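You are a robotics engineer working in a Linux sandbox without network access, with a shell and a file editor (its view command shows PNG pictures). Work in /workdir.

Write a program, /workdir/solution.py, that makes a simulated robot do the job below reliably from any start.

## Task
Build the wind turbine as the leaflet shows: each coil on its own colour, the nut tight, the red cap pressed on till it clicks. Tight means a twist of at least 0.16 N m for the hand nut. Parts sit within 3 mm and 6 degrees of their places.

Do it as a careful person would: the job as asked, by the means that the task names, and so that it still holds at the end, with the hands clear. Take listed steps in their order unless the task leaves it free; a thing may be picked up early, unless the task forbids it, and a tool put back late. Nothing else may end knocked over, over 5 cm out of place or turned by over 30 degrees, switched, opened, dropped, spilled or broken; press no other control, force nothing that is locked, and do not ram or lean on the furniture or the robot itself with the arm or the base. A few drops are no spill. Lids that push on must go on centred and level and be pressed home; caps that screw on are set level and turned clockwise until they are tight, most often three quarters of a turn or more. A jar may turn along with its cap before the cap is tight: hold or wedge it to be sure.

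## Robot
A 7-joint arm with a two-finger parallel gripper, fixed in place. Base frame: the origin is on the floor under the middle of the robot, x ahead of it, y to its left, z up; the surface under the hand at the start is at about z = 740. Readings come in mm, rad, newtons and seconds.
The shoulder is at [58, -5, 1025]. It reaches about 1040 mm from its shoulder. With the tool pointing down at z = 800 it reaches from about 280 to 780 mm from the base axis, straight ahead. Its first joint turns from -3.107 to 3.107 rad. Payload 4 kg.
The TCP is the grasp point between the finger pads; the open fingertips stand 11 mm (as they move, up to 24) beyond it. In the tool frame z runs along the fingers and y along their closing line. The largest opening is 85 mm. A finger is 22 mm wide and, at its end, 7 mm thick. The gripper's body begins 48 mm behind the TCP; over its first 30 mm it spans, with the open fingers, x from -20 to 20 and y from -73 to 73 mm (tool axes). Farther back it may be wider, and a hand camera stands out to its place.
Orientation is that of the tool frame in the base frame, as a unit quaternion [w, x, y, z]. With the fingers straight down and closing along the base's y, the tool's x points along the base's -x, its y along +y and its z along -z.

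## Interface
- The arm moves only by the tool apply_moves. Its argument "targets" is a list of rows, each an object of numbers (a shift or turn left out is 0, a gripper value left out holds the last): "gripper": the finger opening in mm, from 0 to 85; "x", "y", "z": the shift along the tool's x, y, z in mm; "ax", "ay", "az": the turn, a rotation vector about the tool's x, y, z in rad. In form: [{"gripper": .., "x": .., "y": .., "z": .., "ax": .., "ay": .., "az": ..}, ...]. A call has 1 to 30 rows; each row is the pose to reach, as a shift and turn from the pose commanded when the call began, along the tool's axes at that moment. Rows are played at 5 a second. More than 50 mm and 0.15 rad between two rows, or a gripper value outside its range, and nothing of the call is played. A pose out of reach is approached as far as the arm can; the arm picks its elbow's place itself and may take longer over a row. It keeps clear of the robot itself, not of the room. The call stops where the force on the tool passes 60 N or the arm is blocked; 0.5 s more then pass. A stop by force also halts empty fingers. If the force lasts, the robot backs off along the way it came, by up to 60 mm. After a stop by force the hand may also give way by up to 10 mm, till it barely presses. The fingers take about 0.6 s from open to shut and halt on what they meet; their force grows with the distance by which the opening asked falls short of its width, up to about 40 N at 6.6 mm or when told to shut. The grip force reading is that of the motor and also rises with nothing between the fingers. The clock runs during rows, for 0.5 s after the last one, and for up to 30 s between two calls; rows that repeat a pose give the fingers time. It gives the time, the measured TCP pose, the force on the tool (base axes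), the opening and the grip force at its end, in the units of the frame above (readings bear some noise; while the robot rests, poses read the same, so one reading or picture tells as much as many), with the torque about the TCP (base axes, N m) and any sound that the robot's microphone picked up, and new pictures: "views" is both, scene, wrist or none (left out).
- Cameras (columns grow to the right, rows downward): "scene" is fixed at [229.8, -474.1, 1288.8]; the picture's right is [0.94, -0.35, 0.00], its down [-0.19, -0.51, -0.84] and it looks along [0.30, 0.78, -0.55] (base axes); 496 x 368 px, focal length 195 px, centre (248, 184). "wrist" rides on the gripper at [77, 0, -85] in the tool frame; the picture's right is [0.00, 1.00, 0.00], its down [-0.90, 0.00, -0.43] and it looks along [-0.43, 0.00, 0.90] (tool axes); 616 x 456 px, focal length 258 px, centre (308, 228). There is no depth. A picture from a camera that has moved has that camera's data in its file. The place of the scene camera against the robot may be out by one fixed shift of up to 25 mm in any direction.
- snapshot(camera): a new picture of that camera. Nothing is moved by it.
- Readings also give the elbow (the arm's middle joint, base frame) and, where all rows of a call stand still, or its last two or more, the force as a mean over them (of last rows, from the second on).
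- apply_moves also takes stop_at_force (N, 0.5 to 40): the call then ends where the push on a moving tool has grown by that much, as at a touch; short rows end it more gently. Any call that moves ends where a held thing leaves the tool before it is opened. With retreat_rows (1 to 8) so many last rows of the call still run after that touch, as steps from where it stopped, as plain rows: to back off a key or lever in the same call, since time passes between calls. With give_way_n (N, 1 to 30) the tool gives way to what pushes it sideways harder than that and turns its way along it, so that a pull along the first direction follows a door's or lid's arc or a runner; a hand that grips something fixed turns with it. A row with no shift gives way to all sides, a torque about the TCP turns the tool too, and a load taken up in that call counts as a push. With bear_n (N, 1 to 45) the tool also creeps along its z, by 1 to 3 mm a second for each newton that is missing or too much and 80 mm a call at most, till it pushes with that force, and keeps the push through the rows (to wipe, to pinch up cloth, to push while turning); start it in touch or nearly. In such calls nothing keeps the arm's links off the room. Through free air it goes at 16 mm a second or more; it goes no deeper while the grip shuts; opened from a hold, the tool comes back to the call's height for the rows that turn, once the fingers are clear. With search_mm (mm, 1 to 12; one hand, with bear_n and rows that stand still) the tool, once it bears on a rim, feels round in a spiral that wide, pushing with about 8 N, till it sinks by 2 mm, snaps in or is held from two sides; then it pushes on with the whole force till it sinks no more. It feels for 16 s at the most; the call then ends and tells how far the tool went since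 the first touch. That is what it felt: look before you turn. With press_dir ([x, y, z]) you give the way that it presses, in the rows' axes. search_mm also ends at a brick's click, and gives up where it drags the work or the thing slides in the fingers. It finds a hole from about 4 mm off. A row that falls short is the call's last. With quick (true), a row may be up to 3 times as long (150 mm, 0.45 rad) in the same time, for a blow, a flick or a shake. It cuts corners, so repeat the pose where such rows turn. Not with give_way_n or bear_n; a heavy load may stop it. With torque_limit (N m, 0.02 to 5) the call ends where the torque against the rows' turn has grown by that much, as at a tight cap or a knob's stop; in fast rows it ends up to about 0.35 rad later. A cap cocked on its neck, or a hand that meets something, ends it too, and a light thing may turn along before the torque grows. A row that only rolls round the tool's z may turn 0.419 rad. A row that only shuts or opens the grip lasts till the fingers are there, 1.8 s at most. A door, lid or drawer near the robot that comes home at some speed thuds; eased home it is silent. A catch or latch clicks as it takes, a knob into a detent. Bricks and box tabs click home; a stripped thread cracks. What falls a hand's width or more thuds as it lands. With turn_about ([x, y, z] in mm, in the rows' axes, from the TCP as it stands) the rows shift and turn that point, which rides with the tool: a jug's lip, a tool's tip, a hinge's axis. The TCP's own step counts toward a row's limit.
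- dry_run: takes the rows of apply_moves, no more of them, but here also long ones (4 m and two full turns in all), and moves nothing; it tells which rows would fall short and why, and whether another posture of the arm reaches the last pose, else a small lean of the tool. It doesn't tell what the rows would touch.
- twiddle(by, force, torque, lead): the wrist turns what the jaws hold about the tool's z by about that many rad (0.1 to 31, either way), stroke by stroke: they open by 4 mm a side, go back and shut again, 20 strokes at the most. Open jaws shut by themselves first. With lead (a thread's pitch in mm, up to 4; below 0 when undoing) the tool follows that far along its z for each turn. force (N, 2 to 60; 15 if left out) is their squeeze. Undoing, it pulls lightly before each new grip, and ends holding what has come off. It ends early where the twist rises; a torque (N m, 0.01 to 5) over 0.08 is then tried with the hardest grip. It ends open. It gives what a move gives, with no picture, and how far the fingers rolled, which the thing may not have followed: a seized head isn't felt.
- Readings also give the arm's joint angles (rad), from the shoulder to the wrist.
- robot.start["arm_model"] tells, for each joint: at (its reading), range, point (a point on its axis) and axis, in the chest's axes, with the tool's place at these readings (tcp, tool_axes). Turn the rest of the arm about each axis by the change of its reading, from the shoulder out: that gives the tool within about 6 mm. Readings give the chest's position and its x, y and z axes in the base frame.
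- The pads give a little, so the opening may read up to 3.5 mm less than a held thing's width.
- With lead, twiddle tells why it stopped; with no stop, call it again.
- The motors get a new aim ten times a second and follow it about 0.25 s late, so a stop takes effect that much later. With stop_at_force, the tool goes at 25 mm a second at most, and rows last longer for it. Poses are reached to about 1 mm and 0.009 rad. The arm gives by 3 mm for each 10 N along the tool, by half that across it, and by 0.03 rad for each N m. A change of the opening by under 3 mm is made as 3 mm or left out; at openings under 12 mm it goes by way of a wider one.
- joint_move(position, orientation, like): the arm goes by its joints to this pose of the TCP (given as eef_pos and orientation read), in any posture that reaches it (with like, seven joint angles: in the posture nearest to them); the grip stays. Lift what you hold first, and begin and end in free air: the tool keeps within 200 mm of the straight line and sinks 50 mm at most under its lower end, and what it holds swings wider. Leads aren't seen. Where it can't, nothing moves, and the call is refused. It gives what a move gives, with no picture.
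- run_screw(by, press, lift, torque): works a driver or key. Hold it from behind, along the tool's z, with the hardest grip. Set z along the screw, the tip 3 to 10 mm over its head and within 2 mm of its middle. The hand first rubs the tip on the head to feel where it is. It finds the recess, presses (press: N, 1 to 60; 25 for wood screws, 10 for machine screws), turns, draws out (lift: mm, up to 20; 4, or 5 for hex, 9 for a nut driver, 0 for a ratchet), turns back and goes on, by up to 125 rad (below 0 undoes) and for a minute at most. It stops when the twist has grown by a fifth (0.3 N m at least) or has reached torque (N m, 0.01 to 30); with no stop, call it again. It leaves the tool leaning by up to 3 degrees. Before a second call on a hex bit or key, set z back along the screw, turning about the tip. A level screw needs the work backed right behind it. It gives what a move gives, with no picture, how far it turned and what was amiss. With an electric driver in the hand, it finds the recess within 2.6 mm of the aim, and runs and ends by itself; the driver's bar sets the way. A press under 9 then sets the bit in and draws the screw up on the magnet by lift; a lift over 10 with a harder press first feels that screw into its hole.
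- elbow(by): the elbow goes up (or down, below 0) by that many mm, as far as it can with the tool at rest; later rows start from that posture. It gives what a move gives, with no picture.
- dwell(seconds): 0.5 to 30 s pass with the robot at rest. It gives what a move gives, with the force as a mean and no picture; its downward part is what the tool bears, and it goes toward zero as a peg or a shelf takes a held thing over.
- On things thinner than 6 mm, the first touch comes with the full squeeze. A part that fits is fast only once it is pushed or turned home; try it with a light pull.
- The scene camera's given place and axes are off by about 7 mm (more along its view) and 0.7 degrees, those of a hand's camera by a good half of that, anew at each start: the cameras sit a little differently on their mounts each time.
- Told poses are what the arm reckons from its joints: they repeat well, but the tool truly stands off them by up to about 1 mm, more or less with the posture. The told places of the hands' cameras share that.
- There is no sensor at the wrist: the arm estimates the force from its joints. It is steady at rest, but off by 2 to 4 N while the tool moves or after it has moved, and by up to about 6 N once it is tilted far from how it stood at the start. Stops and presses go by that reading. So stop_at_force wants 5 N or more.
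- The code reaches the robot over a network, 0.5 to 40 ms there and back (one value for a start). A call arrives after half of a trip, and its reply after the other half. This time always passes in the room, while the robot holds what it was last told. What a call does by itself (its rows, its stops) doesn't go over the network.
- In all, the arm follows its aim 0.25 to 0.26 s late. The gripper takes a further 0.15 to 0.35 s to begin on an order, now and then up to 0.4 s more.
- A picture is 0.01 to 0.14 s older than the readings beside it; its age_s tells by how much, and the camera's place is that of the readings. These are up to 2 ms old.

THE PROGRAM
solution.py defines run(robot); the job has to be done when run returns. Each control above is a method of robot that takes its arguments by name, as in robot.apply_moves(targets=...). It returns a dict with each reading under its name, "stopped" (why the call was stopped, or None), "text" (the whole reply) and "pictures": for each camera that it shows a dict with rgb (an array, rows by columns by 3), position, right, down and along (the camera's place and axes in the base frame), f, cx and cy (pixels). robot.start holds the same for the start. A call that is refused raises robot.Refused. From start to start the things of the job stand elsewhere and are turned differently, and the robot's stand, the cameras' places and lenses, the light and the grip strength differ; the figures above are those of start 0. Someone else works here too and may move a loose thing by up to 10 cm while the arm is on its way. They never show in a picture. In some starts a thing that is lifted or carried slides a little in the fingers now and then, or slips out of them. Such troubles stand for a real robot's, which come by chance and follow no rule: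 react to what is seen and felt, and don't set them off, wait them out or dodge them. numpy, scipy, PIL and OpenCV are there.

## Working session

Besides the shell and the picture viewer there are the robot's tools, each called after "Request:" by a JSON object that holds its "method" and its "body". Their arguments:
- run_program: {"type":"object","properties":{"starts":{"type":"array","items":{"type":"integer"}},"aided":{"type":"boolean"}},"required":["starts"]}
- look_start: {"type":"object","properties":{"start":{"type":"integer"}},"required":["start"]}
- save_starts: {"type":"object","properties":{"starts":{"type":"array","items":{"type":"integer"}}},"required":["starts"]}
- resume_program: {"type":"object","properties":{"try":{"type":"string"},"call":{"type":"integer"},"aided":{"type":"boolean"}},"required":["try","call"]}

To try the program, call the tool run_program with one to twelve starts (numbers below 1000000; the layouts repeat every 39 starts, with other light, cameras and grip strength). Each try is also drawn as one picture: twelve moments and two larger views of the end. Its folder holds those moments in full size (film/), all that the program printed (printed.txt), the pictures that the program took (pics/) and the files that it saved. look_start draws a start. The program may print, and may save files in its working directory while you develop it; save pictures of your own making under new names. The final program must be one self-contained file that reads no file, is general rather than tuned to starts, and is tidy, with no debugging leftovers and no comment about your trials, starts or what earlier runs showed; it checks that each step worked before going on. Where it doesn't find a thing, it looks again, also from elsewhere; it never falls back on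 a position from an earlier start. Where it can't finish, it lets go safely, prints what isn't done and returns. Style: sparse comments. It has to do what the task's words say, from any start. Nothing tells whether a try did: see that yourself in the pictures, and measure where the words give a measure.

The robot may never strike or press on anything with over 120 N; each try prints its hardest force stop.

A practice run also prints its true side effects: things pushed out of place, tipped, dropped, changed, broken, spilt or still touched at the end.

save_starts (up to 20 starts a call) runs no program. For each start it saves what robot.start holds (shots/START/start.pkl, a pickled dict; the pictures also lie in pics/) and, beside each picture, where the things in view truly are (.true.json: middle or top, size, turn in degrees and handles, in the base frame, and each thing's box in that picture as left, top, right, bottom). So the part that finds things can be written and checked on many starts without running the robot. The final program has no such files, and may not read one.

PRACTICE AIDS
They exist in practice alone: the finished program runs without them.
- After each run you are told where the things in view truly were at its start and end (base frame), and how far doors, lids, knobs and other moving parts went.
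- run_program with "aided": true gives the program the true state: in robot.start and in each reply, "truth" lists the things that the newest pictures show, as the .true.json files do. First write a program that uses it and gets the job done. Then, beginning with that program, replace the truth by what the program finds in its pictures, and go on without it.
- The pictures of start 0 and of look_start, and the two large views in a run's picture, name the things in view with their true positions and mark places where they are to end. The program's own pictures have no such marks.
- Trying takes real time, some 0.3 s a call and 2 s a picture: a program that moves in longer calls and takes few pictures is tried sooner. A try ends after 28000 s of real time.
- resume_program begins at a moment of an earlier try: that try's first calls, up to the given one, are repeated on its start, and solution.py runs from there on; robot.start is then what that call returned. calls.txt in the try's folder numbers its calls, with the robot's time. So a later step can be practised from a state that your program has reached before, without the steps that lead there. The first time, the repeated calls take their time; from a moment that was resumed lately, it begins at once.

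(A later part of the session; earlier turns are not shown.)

```bash
cd /workdir && cat src/c3_stray.py src/d_arm.py src/f_scout.py
```

```text
# ---------------------------------------------------------------- finding a part that has fallen

def grid(*ticks):
    return np.array(list(itertools.product(*ticks)), float)


def resting(kind, tilts, turns=24):
    """Poses of a part at these tilts, with its middle over the origin and its lowest point level with that."""
    poses = []
    for tilt in tilts:
        pose = frame([0, 0, 0], rot([tilt * DEG, 0, 0])) @ frame(-UP * SHAPES[kind].height / 2)
        pose = raised(pose, -Thing(kind, pose).bottom)
        count = turns if abs(tilt) == 90 else 24 if tilt or kind == "scoop" else 1
        poses += [flat([0, 0, 0], k * 15 * DEG) @ pose for k in range(count)]
    return poses


def scan(views, kind, tilts, points, others, width):
    """For each resting pose, its best merit over the points and the pose at that point; the best come first."""
    centre, found = points.mean(0), []
    for pose in resting(kind, tilts, 24 if kind == "cap" else 12):
        score, count = agreement(views, SHAPES[kind], shifted(pose, centre), others, points - centre, width)
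        found.append((score.max() / (count + 30), shifted(pose, points[score.argmax()])))
    return sorted(found, key=lambda f: -f[0])


def suspects(chart, kind, things, bare, near):
    """Things on the table or on a plate that may be the part; first those that look it, and are near a point."""
    shape, found = SHAPES[kind], []
    tilts = (0, 90) if shape.radius < 20 else (0, 90, -90) if kind == "scoop" else (0, 7)
    ticks = np.arange(-30, 30, 2 if shape.radius < 20 else 3)
    plates = [t for t in things if t.shape.radius > 80]
    plates = [t for t in plates if not t.built] + [t for t in plates if t.built][-1:]
    tiles = [*(np.r_[CORNER + 30, chart.table] + 60 * grid(range(15), range(26), [0])),
             *(t.at + d for t in plates for d in grid((-60, 0, 60), (-60, 0, 60), [t.shape.thickness]))]
    for centre in tiles:
        points = centre + grid(ticks, ticks, [0])
        free = bare[tuple(((points[:, :2] - CORNER) / CELL).astype(int).clip(0, np.array(CELLS) - 1).T)]
        for t in things:
            if -30 < centre[2] - t.at[2] < (4 if t.shape.radius > 80 else t.shape.height - 11):
                free &= np.linalg.norm((points - t.middle)[:, :2], axis=1) > t.shape.radius
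        if free.any() and (views := chart.best_views(centre)):
            merit, pose = scan(views, kind, tilts, points[free], [t for t in things if t.built], 1.3)[0]
            found.append((merit - min(gap(centre, near) / 2500, 0.15), Thing(kind, pose)))
    ranked = [thing for _, thing in sorted(found, key=lambda f: -f[0])]
    return [t for k, t in enumerate(ranked[:20]) if all(gap(t.middle, u.middle) > shape.radius for u in ranked[:k])]


def settled(part, levels):
    """The pose of a part if it stood or lay flat on the nearest of some levels."""
    tilt, middle = tilt_of(part.pose), part.middle
    line = unit(np.cross(UP, part.pose[:3, 2]))
    pose = frame(middle, rot(line * -wrap(tilt, np.pi / 2))) @ frame(-middle) @ part.pose
    bottom = Thing(part.kind, pose).bottom
    return raised(pose, min(levels - bottom, key=abs))


def fit_stray(views, guess, others, table):
    """Fits a part that may lie, lean or stand on something, near a guess."""
    kind, shape, fits = guess.kind, guess.shape, []
    tilts = {"scoop": (0, 20, -20, 75, -75, 90, -90), "cap": (0, 25, 65, 90, 135, 170)}.get(
        kind, (0, 25, 45, 65, 90) if shape.radius < 20 else (0, 5, 10))
    points = np.r_[guess.middle[:2], guess.bottom] + grid(range(-10, 11, 2), range(-10, 11, 2), range(-8, 17, 4))
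    for pose in [guess.pose] + [pose for _, pose in scan(views, kind, tilts, points, others, 2.2)[:5]]:
        for reaches in ((5, 3.5), (2.5, 1.5)):
            if kind.endswith("disc"):
                pose = search(views, shape, pose, others, 0, 60 * DEG, axes=pose[:3, :3])
            fit = refine(views, shape, pose, others, (5, 5, 5, 0.3, 0.3, 0.3), reaches, pose[:3, :3])
            pose = fit.pose
        fits.append(fit)
    free = max(fits, key=lambda f: f.quality)
    levels = np.array([table] + [t.at[2] + t.shape.thickness for t in others
                                 if t.shape.radius > 80 and gap(t.at, guess.middle) < 95])
    fit = better(refine(views, shape, settled(Thing(kind, free.pose), levels), others), free)
    log("   stray", kind, "free", round(free.quality, 2), Thing(kind, free.pose).middle, round(tilt_of(free.pose) / DEG), "->", round(fit.quality, 2), Thing(kind, fit.pose).middle, round(tilt_of(fit.pose) / DEG), fit.count)  #dbg
    return fit._replace(pose=find_pegs(views, kind, fit.pose))
# ---------------------------------------------------------------- moving

GIVE = 0.3  # mm per newton along the tool


class Arm:
    """Moves the tool to poses in the base frame and keeps track of the commanded one."""

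    def __init__(self, robot):
        self.robot, self.bias, self.heard = robot, np.eye(4), ""
        self.note(robot.start)
        self.aim = self.pose.copy()

    def note(self, reply):
        w, x, y, z = reply["orientation"]
        self.reply, self.opening = reply, reply["grip_width"]
        self.force = np.array(reply["ft_force"])
        self.heard += str(reply.get("heard") or "")
        if reply.get("heard"):  #dbg
            log("HEARD", reply["heard"])  #dbg
        self.pose = frame(reply["eef_pos"] + self.bias[:3, 3],
                          self.bias[:3, :3] @ Rotation.from_quat([x, y, z, w]).as_matrix())

    def settle(self, reply, aim=None):
        self.note(reply)
        short = bool(reply["stopped"]) or "out of reach" in reply["text"]
        if short:  #dbg
            log("SHORT", reply["stopped"] or reply["text"][-200:].replace("\n", " | "))  #dbg
        if aim is None or short:
            self.aim = self.pose.copy()
        else:
            # The arm lands with some scatter round what was commanded, so small errors count only a little.
            error = np.r_[(self.pose - aim)[:3, 3], rotvec(self.pose[:3, :3] @ aim[:3, :3].T)]
            share = 1.0 if np.linalg.norm(error[:3]) > 2.5 else 0.15
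            self.aim = nudged(aim, error * share * (np.linalg.norm(self.force) < 4.5))
        return not short

    def play(self, poses, opening=None, **options):
        """Runs through the poses, a row each; tells whether the last was reached."""
        for start in range(0, len(poses), 30):
            chunk, rows = poses[start:start + 30], []
            for pose in chunk:
                step = inv(self.aim) @ pose
                values = np.r_[step[:3, 3], rotvec(step[:3, :3])]
                rows.append(dict(zip(("x", "y", "z", "ax", "ay", "az"), values.tolist())))
                if opening is not None:
                    rows[-1]["gripper"] = float(opening)
            if not self.settle(self.robot.apply_moves(targets=rows, **options), chunk[-1]):
                return False
        return True

    def line(self, goal, step=25.0, rest=0, **options):
        return self.play(steps(self.aim, goal, step, 0.12) + [goal] * rest, **options)

    def rise(self, by, **options):
        return self.line(raised(self.aim, by), **options)

    def grip(self, opening):
        self.play([self.aim] * 3, max(opening, 0))

    def bear(self, force, **options):
        """Presses straight down with a force, then eases off."""
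        down = (-self.aim[2, :3]).tolist()
        self.settle(self.robot.apply_moves(targets=[{}] * 6, bear_n=force, press_dir=down, **options))
        log("   bear", force, options, self.pose[:3, 3], self.force, self.reply["text"].split("chest axes")[1][55:].replace("\n", " | "))  #dbg
        rest, self.aim = self.aim, raised(self.aim, -GIVE * max(self.force[2], 0))
        self.line(rest)

    def roll(self, by, opening, sink=0.0, **options):
        """Sets the grip, then turns about the tool's z; tells how far, and whether all the way."""
        start, before = raised(self.aim, -sink), to_state(self.aim)[3]
        n = int(abs(by) / 0.41) + 1
        done = self.play([self.aim] + [start @ flat([0, 0, 0], by * k / n) for k in range(not sink, n + 1)],
                         opening, **options)
        log("   roll", round(by, 2), done, round(before - to_state(self.pose)[3], 2), self.pose[:3, 3], self.force, self.reply["wrist_torque"], self.opening)  #dbg
        return before - to_state(self.pose)[3], done

    def elbow_up(self, goal):
        """Goes to a pose by the joints, in the posture that the planning assumes."""
        x, y, z, w = Rotation.from_matrix(goal[:3, :3]).as_quat().tolist()
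        like = posture(goal[:3, 3], goal[:3, :3])[0].tolist()
        self.settle(self.robot.joint_move(position=goal[:3, 3].tolist(), orientation=[w, x, y, z], like=like))

    def mind_elbow(self, in_free_air):
        if in_free_air and abs(wrap(self.reply["joint angles"][2])) > 0.5:
            self.elbow_up(self.aim)
        elif self.reply["elbow"][2] < posture(self.aim[:3, 3], self.aim[:3, :3])[2][2] - 14:
            self.note(self.robot.elbow(by=200))

    def picture(self):
        self.note(self.robot.apply_moves(targets=[{}], views="wrist"))
        return self.reply["pictures"]["wrist"]

    def adopt(self, tool):
        """Learns the readings' offset from a picture's data, which do not have it."""
        log("   pic", pose_error(tool, self.aim), "q", np.round(self.reply["joint angles"], 1), "F", self.force)  #dbg
        error = 0.3 * np.r_[(tool - self.pose)[:3, 3], rotvec(tool[:3, :3] @ self.pose[:3, :3].T)]
        self.bias, self.aim, self.pose = nudged(self.bias, error), nudged(self.aim, error), tool.copy()
# ---------------------------------------------------------------- getting about and looking

TABLE = 740.0
# Rounds of pictures over the table: the hand's x values, y values, height, yaw and lean.
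OVERVIEWS = (((366, 586), (-300, -50, 200, 450), 300, 0, -25),
             ((400, 620), (-380, -150, 80, 310, 520), 300, 0, -20),
             ((430, 540, 660), (-330, -110, 110, 330, 500), 300, 0, -22))


class Scout:
    """Keeps the bench's picture of the table true."""

    def __init__(self, robot):
        self.arm, self.bench = Arm(robot), Bench(TABLE)
        self.mount, self.gains = np.zeros(6), np.ones(3)
        self.held = self.in_hand = self.target = None
        self.calibrated, self.stale, self.doubted, self.rounds = False, True, [], 0

    def spheres(self, opening=None):
        """The hand and what it holds."""
        spheres = hand_spheres(round(max(opening or 0, self.arm.opening)))
        if self.held:
            hull = self.held.shape.spheres()
            spheres = np.vstack([spheres, np.c_[carry(self.in_hand, hull[:, :3]), hull[:, 3]]])
        return spheres

    def travel(self, goal, opening=None):
        spheres = self.spheres(opening)
        self.arm.mind_elbow(lowest(self.arm.aim[None], spheres)[0] > self.bench.table + SHAFT_TOP + 20)
        poses = self.bench.route(self.arm.aim, goal, spheres, self.bench.besides(self.held))
        poses = [row for a, b in zip([self.arm.aim] + poses, poses) for row in steps(a, b, 48, 0.145)]
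        log("travel", len(poses), "rows to", to_state(goal) / [1, DEG, 1, DEG, DEG])  #dbg
        if not self.arm.play(poses, opening):
            raise Trouble(self.arm.reply["stopped"] or "the arm fell short on its way")

    def back_off(self):
        """Goes straight up as far as is free, since things may no longer be where they were."""
        poses = np.array([raised(self.arm.aim, d) for d in range(0, 300, 15)])
        clear = self.bench.clearance(poses, self.spheres(), self.bench.besides(self.held))
        free = (clear >= min(clear[0], 1)) & (posture(poses[:, :3, 3], poses[:, :3, :3])[1] > 0.05)
        count = np.cumprod(free & (poses[:, 2, 3] < self.bench.table + 300)).sum()
        if count > 1:
            self.arm.line(poses[count - 1], 5, stop_at_force=15)

    def picture(self):
        picture = self.arm.picture()
        view = View(picture, self.arm.opening, self.mount, self.gains)
        self.arm.adopt(view.tool)
        if self.held:
            self.held.pose = view.tool @ self.in_hand
        keep(self, view, picture)  #dbg
        return view

    def look(self):
        """Takes a picture, and notes if something in it is no longer where it was."""
        view, bench = self.picture(), self.bench
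        for thing in bench.loose() + [bench.plate()]:
            if thing is self.held or gap(thing.at, view.eye) > 300 or any(gap(thing.at, p) < 5 for p in self.doubted):
                continue
            match = view.match(thing.shape, thing.pose, bench.besides(thing), 3)
            if match.visible >= 25 and match.weight.sum() < 0.25 * match.visible:
                log("DOUBT", thing.kind, thing.at, match.visible, match.weight.sum())  #dbg
                self.doubted.append(thing.at)
                self.stale = True
        return view

    def overview(self):
        columns, rows, height, yaw, lean = OVERVIEWS[self.rounds % len(OVERVIEWS)]
        self.rounds += 1
        views = []
        for k, x in enumerate(columns):
            for y in rows[::-1] if k % 2 else rows:
                tool = frame([x, y, self.bench.table + height], attitude(yaw * DEG, lean * DEG))
                if self.bench.clearance(tool[None], hand_spheres(85), self.bench.things)[0] > 12:
                    self.travel(tool, 85)
                    views.append(self.picture())
        return views

    def from_above(self):
        """A picture of the stack, taken clear over the shaft."""
        self.travel(frame(self.bench.things[0].at + [-70, 0, 300], attitude(0, -22 * DEG)), 85)
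        return self.picture()

    def viewpoint(self, points, yaw, lean, top):
        """A free pose with the given attitude that shows the points from near by, below a line in the picture."""
        centre, ticks = points.mean(0), np.arange(-200, 201, 25)
        places = np.array([(x, y, z) for x in ticks for y in ticks for z in (105, 135, 170)]) + centre
        tools = np.tile(frame(centre, attitude(yaw + azimuth(centre), lean)), (len(places), 1, 1))
        tools[:, :3, 3] = places
        lenses = tools @ LENS
        local = (points - lenses[:, None, :3, 3]) @ lenses[:, :3, :3]
        u, v = np.moveaxis(local[..., :2] / local[..., 2:].clip(1), -1, 0)
        score = ((abs(u) < 1.05) & (v > -top) & (v < 0.15)).mean(1) - np.linalg.norm(local, axis=-1).mean(1) / 400
        best = tools[np.argsort(-score)[:150]]
        free = self.bench.clearance(best, hand_spheres(85), self.bench.things) > 22
        free &= lowest(best, hand_spheres(85)) > self.bench.table + CRUISE
        free &= posture(best[:, :3, 3], best[:, :3, :3])[1] > 0.12
        return best[free][0] if free.any() else None

    def close_views(self, points, attitudes, top=0.8):
        for yaw, lean in attitudes:
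            tool = self.viewpoint(points, yaw * DEG, lean * DEG, top)
            if tool is not None:
                self.travel(tool, 85)
                yield self.picture()

    def unfold(self):
        arm = self.arm
        arm.rise(TABLE + 340 - arm.aim[2, 3])
        arm.line(frame(SHOULDER + polar(370, azimuth(arm.aim[:3, 3]), 85), arm.aim[:3, :3]))
        arm.elbow_up(frame([400, -200, TABLE + 360], attitude(0, 0)))

    def learn_camera(self, views):
        """Finds the base, and from its coloured seats how the camera sits and how high the table is."""
        bench = self.bench
        gains = white_balance(views, TABLE)
        self.gains = self.gains * gains
        for view in views:
            view.tint(gains)
        chart = Chart(views, TABLE)
        bench.things = chart.find({"base": 1}, [], least=0.2)
        if not bench.things:
            raise Trouble("the base was not found")
        base = bench.things[0]
        base.built = True
        near = chart.best_views(base.at, 5) + [self.from_above()]
        self.adjust(views + near, near, 0.0)
        chart = Chart(views, TABLE)
        bench.things += chart.find({k: 1 for k in KIT if k.endswith("disc")}, bench.things)
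        bench.set_clutter(*chart.clutter(bench.things))
        if chart.stub_behind(base):
            base.pose = base.pose @ flat([0, 0, 0], np.pi)
        for view in self.close_views(carry(base.pose, polar(75, np.arange(12) * 30 * DEG, BASE_TOP)),
                                     ((0, -25), (90, 0), (140, 30), (150, 0), (-90, 0), (-140, 30))):
            near.append(view)
            if refine([view], base.shape, search([view], base.shape, base.pose, (), 14, step=2)).quality < 0.3:
                raise Trouble("the base has been moved")
        self.adjust(views + near, near, 1.0)
        bench.table, self.calibrated = base.at[2], True

    def adjust(self, views, near, height_freedom):
        base = self.bench.things[0]
        mount, base.pose, quality = calibrate(near, base.pose, self.mount, height_freedom)
        log("calibrated", mount, base.at, yaw_of(base.pose) / DEG, quality, len(near))  #dbg
        if quality < 0.35:
            raise Trouble("the pictures of the base do not agree")
        self.mount = mount
        for view in views:
            view.remount(mount)

    def survey(self):
        """Looks over the whole table and lists the loose parts afresh; what has moved gets a closer look."""
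        bench, views = self.bench, self.overview()
        known = bench.besides(self.target) if self.calibrated else None
        if self.calibrated:
            self.find_stack(views)
        else:
            self.learn_camera(views)
        stack = bench.stack()
        chart = Chart(views, bench.table, stack[1:])
        bench.things = stack + chart.find(bench.missing(stack), stack)
        bench.set_clutter(*chart.clutter(bench.things))
        for part in bench.loose() if known else ():
            if not any(t.kind == part.kind and np.linalg.norm(t.at - part.at) < 5 for t in known):
                bench.things.remove(part)
                self.inspect(part)
        log("SURVEY missing", {k: n for k, n in bench.missing(bench.things).items() if n})  #dbg
        for t in bench.loose():  #dbg
            log("   found", t.kind, t.at, round(yaw_of(t.pose) / DEG, 1), round(getattr(t, "merit", 0), 2))  #dbg
        return chart

    def find_stack(self, views):
        plate = self.bench.plate()
        near = Chart(views, plate.at[2]).best_views(plate.at)
        found = self.track(near) or self.track(near, 8, 1.5) or self.track(near, 110, 2.5)
        if not (found and self.track([self.from_above()], 3)):
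            raise Trouble("the base was not found again")

    def inspect(self, guess):
        """Looks from all round at what may be a part, and lists it if it is one."""
        bench, points = self.bench, guess.middle + polar(min(guess.shape.radius, 25), np.arange(6) * 60 * DEG)
        bench.things.append(guess)
        views = list(self.close_views(points, ((135, 15), (70, 5), (0, -25), (-70, 5), (-135, 15)), 0.3))
        bench.things.remove(guess)
        fit = fit_stray(views, guess, bench.things, bench.table)
        part = Thing(guess.kind, fit.pose)
        if fit.quality > 0.5 and all(np.linalg.norm(t.middle - part.middle) > 10 for t in bench.things):
            bench.things.append(part)

    def hunt(self, chart, near):
        """Looks for the parts that are neither built in nor standing on the table."""
        bench = self.bench
        for kind in filter(bench.missing(bench.things).get, KIT):
            for guess in suspects(chart, kind, bench.things, bench.bare, near)[:5]:
                log("SUSPECT", kind, guess.middle, round(tilt_of(guess.pose) / DEG))  #dbg
                if bench.missing(bench.things)[kind]:
                    self.inspect(guess)

    def track(self, views, span=0, step=1.0):
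        """Updates where the stack stands, from its top plate; false if the views show that it is not there."""
        plate = self.bench.plate()
        others, guess = self.bench.besides(plate), plate.pose
        if span:
            guess = search(views, plate.shape, guess, others if span < 20 else (), span, 10 * DEG, step)
        fit = refine(views, plate.shape, guess, others if span < 20 else (), (2, 2, 1, 0, 0, 0.05))
        log("   track", plate.kind, pose_error(fit.pose, plate.pose), round(fit.quality, 2), fit.count)  #dbg
        if fit.quality > 0.45 and fit.count >= 25:
            self.bench.move_stack(fit.pose @ inv(plate.pose))
        return fit.quality > 0.45 or fit.count < 12 and not span

    def watch_stack(self):
        """Looks at the stack from where the hand is, since the arm's small errors change with its posture."""
        view = self.look()
        if not (self.track([view]) or self.track([view], 8)):
            raise Trouble("the base has been moved")
        return view

    def sight(self, part, views, span):
        """Updates where a loose part stands."""
        if self.stale:
            raise Trouble("something has been moved")
        others = self.bench.besides(part)
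        guess = search(views, part.shape, part.pose, others, span, 4 * DEG * bool(part.shape.period or part.slant))
        fit = refine(views, part.shape, guess, others, reaches=(2, 1.5))
        log("   sight", part.kind, pose_error(fit.pose, part.pose), round(fit.quality, 2), fit.count)  #dbg
        if fit.count < 15:
            return
        if fit.quality < (0.45 if part.slant < 0.3 else 0.3):
            raise Trouble(f"the {part.kind} is not where it was")
        part.pose = fit.pose

    def seated(self, seat, views, part=None):
        """Whether the pictures show a part in its seat."""
        fit = refine(views, SHAPES[seat.kind], seat.pose, self.bench.besides(part), (2, 2, 1, 0, 0, 0.05))
        log("   placed", seat.kind, pose_error(fit.pose, seat.pose), round(fit.quality, 2), fit.count)  #dbg
        return fit.quality > 0.35 and np.linalg.norm(fit.pose[:3, 3] - seat.pose[:3, 3]) < 2.8
```

```bash
cd /workdir && cat src/e_plan.py
```

```text
# ---------------------------------------------------------------- planning

FAR, CRUISE, SHAFT_REACH = 30.0, 82.0, 645.0
LEANS = {"scoop": (0, 18, -18), "nut": (0,), "cap": (0,), "bush": (0, 35),
         **{c + " coil": (0, 18, -18, 35, -35) for c in COLOURS}}
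ANY_LEAN = (0, -18, 35, -35, -48, -60)
Grasp = namedtuple("Grasp", "hold width opening cost")
Plan = namedtuple("Plan", "part grasp tool seat")
Pull = namedtuple("Pull", "tool shift")


class Seat(namedtuple("Seat", "kind parent offset")):
    """A place for a part: on a built part or, without a parent, on the table."""

    @property
    def pose(self):
        return self.parent.pose @ self.offset if self.parent else self.offset

    @property
    def on_shaft(self):
        return bool(self.parent) and gap(self.offset[:3, 3], (0, 0)) < 1


def pinch(at, yaw, lean, height, width, past=None):
    """The tool pose whose pads close on the upright line through a point, their lowest corner at a height."""
    R, side = attitude(yaw, lean), 1 if lean >= 0 else -1
    offset = 11 - 7.5 * min(abs(lean) / (35 * DEG), 1.3) if past is None else 22 * np.cos(lean) - past
    return frame(at + polar(side * offset, yaw, height) - R @ [side * 11, 0, tip_length(width)], R)


def grasps(kind, leans=None):
    """The ways to hold a part, in its own frame and leaving out symmetric twins."""
    shape, found = SHAPES[kind], []
    for lean in np.array(leans or LEANS.get(kind, (35,))) * DEG:
        if kind == "scoop":
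            for a, flip in itertools.product(np.arange(54, 127, 12) * DEG, (-1, 1)):
                hold = pinch(polar(SCOOP_ARC - 1.3, a), a + flip * np.pi / 2, lean, 36, 7)
                found.append(Grasp(hold, 6 + 5 * abs(np.sin(lean)), 22, 25 * abs(lean) + 3 * abs(a - np.pi / 2)))
        elif kind.endswith("disc"):
            # The pads have to come down between the inner pegs.
            ways = [(a, 0, 0) for a in range(0, 120, 15)] if shape.pegs is None else \
                [(0, 0, 0), (-6, 0, 2), (6, 0, 2), (60, -1.3, 0)]
            for turn, shift, cost in ways if abs(lean) > 30 * DEG else ():
                yaw = turn * DEG + (shape.pegs or 0)
                hold = pinch(polar(shift, yaw), yaw + np.pi * (lean < 0), lean, shape.thickness + 5.5, 26)
                found.append(Grasp(hold, 26, 40, cost + 12 * abs(lean)))
        else:
            width = 2 * shape.radius
            found.append(Grasp(pinch(np.zeros(3), 0.0, lean, 2.5, width), width, width + 14, 12 * abs(lean)))
    return found


def side_grasps(kind):
    """The ways to hold a part that lies on its side, with the pads just clear of what it lies on."""
    radius = SHAPES[kind].radius
    width, height, past, yaws = (66.6, 28, 4.6, (-90, 90)) if kind == "scoop" else \
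        (2 * radius, 1.5, min(radius - 1.8, 12), (0,))
    return [Grasp(pinch(np.zeros(3), yaw * DEG, side * lean * DEG, height, width, past), width, width + 15,
                  abs(lean - 55) / 8) for lean in (55, 45, 65, 35, 75, 90) for side in (1, -1) for yaw in yaws]


def twins(shape, pose):
    """The poses in which a part looks the same."""
    poses = [pose]
    if tilt_of(pose) > FALLEN and shape.fallen is not shape:
        poses.append(pose @ frame(UP * shape.height, rot([np.pi, 0, 0])))
    return np.array([p @ flat([0, 0, 0], a) for p in poses for a in np.arange(0, 6.28, shape.period or 10 * DEG)])


def backed(poses):
    """Tool poses drawn back along the fingers till these are clear of the shaft."""
    return poses @ frame([0, 0, -70 if np.max(abs(heading(poses)[1])) > 0.3 else -42])


def lowest(poses, spheres):
    return (poses[:, 2, 3, None] + poses[:, 2, :3] @ spheres[:, :3].T - spheres[:, 3]).min(1)


def cylinder_gaps(points, cylinders):
    side = np.linalg.norm(points[:, None, :2] - cylinders[:, :2], axis=-1) - cylinders[:, 2]
    above = np.maximum(points[:, 2:] - cylinders[:, 4], cylinders[:, 3] - points[:, 2:])
    return (np.hypot(side.clip(0), above.clip(0)) + np.maximum(side, above).clip(None, 0)).min(1)


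def to_state(T):
    """A tool pose as radius, azimuth, height, yaw from the azimuth and lean."""
    p, (yaw, lean) = T[..., :3, 3], heading(T)
    radius = np.linalg.norm((p - SHOULDER)[..., :2], axis=-1)
    return np.stack([radius, azimuth(p), p[..., 2], wrap(yaw - azimuth(p)), lean], -1)


def to_poses(states):
    radius, az, z, yaw, lean = states.T
    poses = np.tile(np.eye(4), (len(states), 1, 1))
    poses[:, :3, 3], poses[:, :3, :3] = polar(radius, az, z) + [SHOULDER[0], 0, 0], attitude(yaw + az, lean)
    return poses


def rows_between(a, b):
    radius, az, z, yaw, lean = np.moveaxis(b - a, -1, 0)
    length = np.sqrt(radius ** 2 + z ** 2 + (np.maximum(a[..., 0], b[..., 0]) * az) ** 2)
    return np.maximum(length / 36, np.hypot(az + yaw, lean) / 0.125)


def between(a, b, density=1):
    n = int(rows_between(a, b) * density) + 1
    return a + (b - a) * (np.arange(1, n + 1) / n)[:, None]


def connect(start, goal, advance, table):
    """Grows a tree of free moves from either state till they meet; advance tells how far a move gets."""
    rng, trees = np.random.default_rng(0), ([[start]], [[goal]])
    low, high = np.minimum(start, goal), np.maximum(start, goal)
    low, high = [340, low[1] - 0.3, table + 110, low[3] - 0.4, -0.4], [700, high[1] + 0.3, table + 380, high[3] + 0.4, 0.6]

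    def grow(tree, target):
        branch = tree[rows_between(np.array([b[-1] for b in tree]), target).argmin()]
        tip = advance(branch[-1], target)
        if tip is not branch[-1]:
            tree.append(branch := branch + [tip])
        return branch

    for k in range(2500):
        tree, other = trees[k % 2], trees[1 - k % 2]
        if k < 6:
            target = tree[0][0] + [0, 0, 60 * (k // 2), 0, 0]
        elif rng.random() < 0.5:
            target = rng.uniform(low, high)
        else:
            target = tree[rng.integers(len(tree))][-1] + rng.normal(0, [50, 0.1, 40, 0.2, 0.12])
        branch = grow(tree, target)
        meeting = grow(other, branch[-1])
        if meeting[-1] is branch[-1]:
            return (branch + meeting[-2::-1])[::-1 if k % 2 else 1]
    raise Trouble("there is no free way for the arm")


def shorten(path, advance):
    """Cuts a path's corners where the way is free; each corner costs a pause."""
    def cost(p):
        return sum(rows_between(a, b) + 3 for a, b in zip(p, p[1:]))

    rng, tried = np.random.default_rng(0), set()
    for _ in range(90):
        if len(path) < 3:
            break
        i, j = np.sort(rng.choice(len(path) - 1, 2, replace=False))
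        s, t = rng.uniform(-1, 1, 2).clip(0)
        a, b = path[i] + s * (path[i + 1] - path[i]), path[j + 1] + t * (path[j] - path[j + 1])
        trial = path[:i + 1] + [a] * int(s > 0) + [b] * int(t > 0) + path[j + 1:]
        if cost(trial) < cost(path) - 1 and (*a, *b) not in tried:
            tried.add((*a, *b))
            path = trial if advance(a, b) is b else path
    return path


class Bench:
    """What stands on the table, and the ways round it."""

    def __init__(self, table):
        self.table, self.things = table, []
        self.set_clutter(np.zeros((0, 3)), np.ones(CELLS, bool))

    def set_clutter(self, tops, bare):
        columns = [tops[tops[:, 2] - d > self.table] - UP * d for d in range(0, 270, 30)]
        self.clutter, self.bare = cKDTree(np.vstack(columns + [[0, 0, 0]])), bare

    def loose(self, kind=None):
        return [t for t in self.things if not t.built and kind in (None, t.kind)]

    def stack(self):
        return [t for t in self.things if t.built]

    def plate(self):
        """The topmost of the base and the built discs."""
        return [t for t in self.stack() if t.shape.radius > 80][-1]

    def besides(self, *things):
        return [t for t in self.things if t not in things]

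    @staticmethod
    def missing(things):
        return {kind: n - sum(t.kind == kind for t in things) for kind, n in KIT.items()}

    def add_to_stack(self, part):
        part.built = True
        self.things = self.besides(part) + [part]

    def move_stack(self, change):
        for thing in self.stack():
            thing.pose = change @ thing.pose

    def open_seats(self):
        """The seats that the leaflet's current step still has to fill."""
        stack, plate = self.stack(), self.plate()
        base, missing = stack[0], self.missing(stack)

        def vacant(seats):
            return [s for s in seats if not any(
                t.kind == s.kind and np.linalg.norm(t.at - s.pose[:3, 3]) < 10 for t in stack)]

        for colour in COLOURS:
            if missing[colour + " coil"]:
                return vacant([Seat(colour + " coil", base, flat(seat_offset(k)))
                               for k in range(6) if COLOURS[k % 3] == colour])
        if missing["bearing"] == 2:
            return [Seat("bearing", base, flat(UP * 28))]
        if plate is base:
            return [Seat("magnet disc", base, flat(UP * 40, -90 * DEG))]
        if missing["cover disc"]:
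            pegs, top = plate.shape.pegs, plate.shape.thickness
            scoops = vacant([Seat("scoop", plate, flat(polar(49, a + pegs, top), a + pegs)) for a in THIRDS])
            above = "pegged disc" if missing["pegged disc"] else "cover disc"
            return scoops or [Seat(above, plate, flat(UP * (top + SCOOP_HEIGHT), pegs))]
        return [Seat(kind, plate, flat(UP * height))
                for kind, height in (("bearing", 23), ("bush", 35), ("nut", 47), ("cap", 63)) if missing[kind]][:1]

    def clearance(self, poses, spheres, things):
        """The least gap round the arm at each pose; far below 0 where the pose is out of reach."""
        p, R = poses[:, :3, 3], poses[:, :3, :3]
        _, room, elbow, wrist = posture(p, R)
        ok, result = room >= -0.03, np.full(len(poses), -99.0)
        if not ok.any():
            return result
        forearm = wrist[:, None] + (elbow - wrist)[:, None] * np.linspace(0.15, 1, 6)[:, None]
        centres = np.concatenate([p[:, None] + spheres[:, :3] @ R.transpose(0, 2, 1), forearm], 1)[ok]
        radii = np.broadcast_to(np.r_[spheres[:, 3], [52] * 6], centres.shape[:2])
        low = centres[..., 2] - radii
        gaps = np.minimum(low - self.table + np.where(radii < 8, 14, 0), FAR)
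        for thing in things:
            radius, height, slant = thing.shape.radius, thing.shape.height, thing.slant
            near = low < thing.at[2] + height + slant * radius + FAR
            near &= np.linalg.norm(centres[..., :2] - thing.at[:2], axis=-1) - radii < radius + slant * height + FAR
            if near.any():
                gaps[near] = np.minimum(gaps[near], cylinder_gaps(centres[near], thing.cylinders()) - radii[near])
        distance = self.clutter.query(centres, distance_upper_bound=90)[0]
        result[ok] = np.minimum(gaps, distance - radii - 6).min(1)
        return result

    def worst(self, stages, spheres, things):
        """The least clearance over several stages, each an array with a pose for every option."""
        level = abs(stages[0][:, 2, 1]) < 0.25
        least = FAR * (level & (lowest(stages[0], spheres) > self.table - 0.5))
        for poses in stages:
            alive = least > 0
            if alive.any():
                least[alive] = np.minimum(least[alive], self.clearance(poses[alive], spheres, things))
        return least

    def route(self, start, goal, spheres, things):
        """Tool poses, a row each, that lead from start to goal clear of everything and above the parts."""
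        ends = np.array([start, goal])
        slack, floors = np.minimum(self.clearance(ends, spheres, things) - 1, 5), lowest(ends, spheres) - 1

        def free(poses):
            away = np.linalg.norm(poses[:, None, :2, 3] - ends[:, :2, 3], axis=-1)
            ok = lowest(poses, spheres) >= np.minimum((floors + away).min(1), self.table + CRUISE - 6)
            ok &= posture(poses[:, :3, 3], poses[:, :3, :3])[1] > -0.02
            return ok & (self.clearance(poses, spheres, things) >= np.minimum((slack + 0.25 * away).min(1), 16))

        def advance(a, b):
            states = between(a, b, 3)
            for k in range(0, len(states), 12):
                ok = free(to_poses(states[k:k + 12]))
                if not ok.all():
                    return states[k + ok.argmin() - 1] if k + ok.argmin() else a
            return b

        path = shorten(connect(*to_state(ends), advance, self.table), advance)
        rows = [s for a, b in zip(path, path[1:]) for s in [*between(a, b), b, b]]
        return list(to_poses(np.array(rows))[:-3]) + [goal]

    def rate(self, stages, opening, things):
        """A cost for each option: low with room to spare, infinite without."""
        clear = self.worst(stages, hand_spheres(opening), things)
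        room = np.min([posture(poses[:, :3, 3], poses[:, :3, :3])[1] for poses in stages], 0)
        cost = 30 / (1 + clear.clip(0, 14)) + 14 * (0.45 - room).clip(0) + 20 * abs(stages[0][:, 2, 1])
        return np.where((clear > 1) & (room > 0), cost, np.inf)

    def rate_picks(self, tools, grasp, things):
        return self.rate([raised(tools, d) for d in (0, CRUISE, 15, 35, 58)], grasp.opening, things)

    def hemmed_in(self, kind, pose):
        """Whether the finished turbine would keep the hand from a part that stands there."""
        base = self.things[0]
        tower = [base] + [Thing("cover disc", raised(base.pose, z)) for z in range(40, 174, 19)]
        return gap(pose[:3, 3], base.at) < 330 and not any(
            (self.rate_picks(twins(SHAPES[kind], pose) @ g.hold, g, tower) < 16).any() for g in grasps(kind, ANY_LEAN))

    def entry_height(self, seat):
        """How far over its seat a part has to be to come in from the side."""
        return self.things[0].at[2] + SHAFT_TOP + 10 - seat.pose[2, 3] if seat.on_shaft else 24.0

    def rate_places(self, seats, hold, grasp, part=None):
        """The seats in all their equivalent turns, the tool's pose at each, and their costs."""
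        seats = [seat._replace(offset=o) for seat in seats for o in twins(SHAPES[seat.kind], seat.offset)]
        tools, height = np.array([seat.pose @ hold for seat in seats]), self.entry_height(seats[0])
        stages = [raised(tools, d) for d in np.linspace(0, height, 2 + int(height / 40))]
        if seats[0].on_shaft:
            others = [t for t in self.loose() if t is not part]
            return seats, tools, self.rate(stages + [backed(tools)], grasp.opening, others)
        return seats, tools, self.rate(stages + [raised(tools, 50)], grasp.width + 8, self.besides(part))

    def plan(self, parts, seats, ways=None):
        """The part, grasp and seat that leave the most room, with a short way between them; or None."""
        best, least = None, np.inf
        for grasp in ways or grasps(seats[0].kind):
            if grasp.cost > least:
                continue
            places, ends, place_costs = self.rate_places(seats, grasp.hold, grasp)
            for part in parts if np.isfinite(place_costs).any() else ():
                tools = twins(part.shape, part.pose) @ grasp.hold
                costs = (grasp.cost + self.rate_picks(tools, grasp, self.besides(part))[:, None] + place_costs
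                         + 0.06 * rows_between(to_state(tools)[:, None], to_state(ends)))
                i, j = np.unravel_index(costs.argmin(), costs.shape)
                if costs[i, j] < least:
                    best, least = Plan(part, grasp, tools[i], places[j]), costs[i, j]
        log("plan", seats[0].kind, len(ways or ()), round(least, 1), best and [round(heading(T)[1] / DEG) for T in (best.tool, best.seat.pose @ best.grasp.hold)])  #dbg
        return best

    def plan_move(self, part, seats):
        """A plan that takes a part to one of some seats on the table, with any grasp."""
        fallen = tilt_of(part.pose) > FALLEN and part.shape.radius < 80
        ways = side_grasps(part.kind) * int(fallen) + grasps(part.kind, ANY_LEAN)
        return self.plan([part], seats, ways) if seats else None

    def free_seats(self, part):
        """Places on the bare table within easy reach, the roomiest first."""
        edge = distance_transform_edt(self.bare)[::8, ::8].ravel() * CELL
        spots = CORNER + 8 * CELL * np.argwhere(np.ones_like(self.bare[::8, ::8]))
        room, reach = edge - 10, np.linalg.norm(spots - SHOULDER[:2], axis=1)
        for thing in self.besides(part):
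            room = np.minimum(room, np.linalg.norm(spots - thing.at[:2], axis=1) - thing.shape.radius)
        room -= part.shape.radius
        merit = np.minimum(room, 60) - 0.4 * (abs(reach - 520) - 90).clip(0)
        merit -= 0.02 * np.linalg.norm(spots - part.at[:2], axis=1)
        merit[room < 12] = -np.inf
        seats = []
        while len(seats) < 8 and np.isfinite(merit.max()):
            spot = spots[merit.argmax()]
            merit[np.linalg.norm(spots - spot, axis=1) < 60] = -np.inf
            seats += [Seat(part.kind, None, flat(np.r_[spot, self.table], a))
                      for a in np.arange(0, part.shape.period or 0.1, 30 * DEG)]
        return seats

    def plan_handover(self, parts, seats):
        """A plan that sets one of the parts down where it can be taken with a grasp that suits a seat."""
        fitting = [g for g in grasps(seats[0].kind) if np.isfinite(self.rate_places(seats, g.hold, g)[2]).any()]
        for part in sorted(parts, key=lambda t: gap(t.at, SHOULDER)) if fitting else ():
            spots = self.free_seats(part)
            poses = np.array([twins(part.shape, spot.pose) for spot in spots]).reshape(-1, 4, 4)
            costs = np.min([g.cost + self.rate_picks(poses @ g.hold, g, self.besides(part)) for g in fitting], 0)
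            costs = costs.reshape(len(spots), -1).min(1)
            good = [spot for spot, cost in zip(spots, costs) if cost < costs.min() + 3]
            if plan := self.plan_move(part, good):
                return plan
        return None

    def plan_clearing(self, points):
        """A plan that takes the loose part nearest to the points out of the way."""
        def distance(p):
            return min(gap(p, point) for point in points)

        for part in sorted(self.loose(), key=lambda t: distance(t.at) - t.shape.radius)[:5]:
            spots = [s for s in self.free_seats(part) if distance(s.pose[:3, 3]) > distance(part.at) + 60]
            if distance(part.at) > 1 and (plan := self.plan_move(part, spots)):
                return plan
        return None

    def plan_ahead(self, seats):
        """A plan that uses or moves a part while the stack is still low enough to get at it; or None."""
        for part in self.loose() if len(self.stack()) > 7 else ():
            if self.hemmed_in(part.kind, part.pose):
                spots = [s for s in self.free_seats(part) if not self.hemmed_in(s.kind, s.pose)]
                plan = self.plan([part], seats) if part.kind == seats[0].kind else None
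                if plan := plan or self.plan_move(part, spots):
                    return plan
        return None

    def plan_rescue(self, part):
        """A plan that stands a fallen part up on the table or, failing that, lays it where this can be done."""
        seats = self.free_seats(part)
        plan = self.plan_move(part, seats)
        if plan or not seats or tilt_of(part.pose) < FALLEN or part.shape.radius > 80:
            return plan
        lying = np.array([shifted(pose, seat.pose[:3, 3]) for seat in seats if not yaw_of(seat.pose)
                          for pose in resting(part.kind, (90, -90))])
        costs = np.min([self.rate_picks(lying @ flat([0, 0, 0], np.pi / 2 * (part.kind != "scoop")) @ g.hold, g,
                                        self.besides(part)) for g in side_grasps(part.kind) if g.cost < 1], 0)
        return self.plan_move(part, [Seat(part.kind, None, pose) for pose in lying[costs < costs.min() + 1]])

    def plan_pull(self):
        """A grip on the shaft and a free shift that bring it within the upright hand's reach; or None."""
        base, loose = self.things[0], self.loose()
        tools = np.array([pinch(base.at, yaw, 35 * DEG, 36, 10) for yaw in np.arange(0, 6.28, 10 * DEG)])
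        for length, side in itertools.product(range(10, 160, 5), (0, 15, -15, 30, -30, 45, -45)):
            shift = -polar(length, azimuth(base.at) + side * DEG)
            if gap(base.at + shift, SHOULDER) > SHAFT_REACH - 10 or any(
                    gap(base.at + shift * k, t.at) < 93 + t.shape.radius for t in loose for k in (0.5, 1)):
                continue
            ends = np.array([shifted(tool, shift) for tool in tools])
            costs = self.rate([tools, ends, backed(tools), backed(ends)], 30, loose)
            if np.isfinite(costs.min()):
                return Pull(tools[costs.argmin()], shift)
        return None

    def next_plan(self, seats):
        """A plan that fills one of the seats, or does what is needed first."""
        kind, base = seats[0].kind, self.things[0]
        for part in self.loose():
            if (part.slant > 0.02 or part.at[2] > self.table + 3) and (plan := self.plan_rescue(part)):
                return plan
        parts = self.loose(kind)
        if not parts:
            raise Trouble(f"no {kind} was found")
        if gap(base.at, SHOULDER) > SHAFT_REACH and len(self.stack()) <= 7:
            plan = self.plan_pull() or (self.plan(parts, seats) if kind != "bearing" else None) \
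                or self.plan_clearing([base.at - polar(90, azimuth(base.at))])
        else:
            plan = self.plan_ahead(seats) or self.plan(parts, seats)
        plan = plan or self.plan_handover(parts, seats) \
            or self.plan_clearing([t.at for t in parts] + [seat.pose[:3, 3] for seat in seats])
        if plan is None:
            raise Trouble(f"there is no way to bring a {kind} to its place")
        return plan
```

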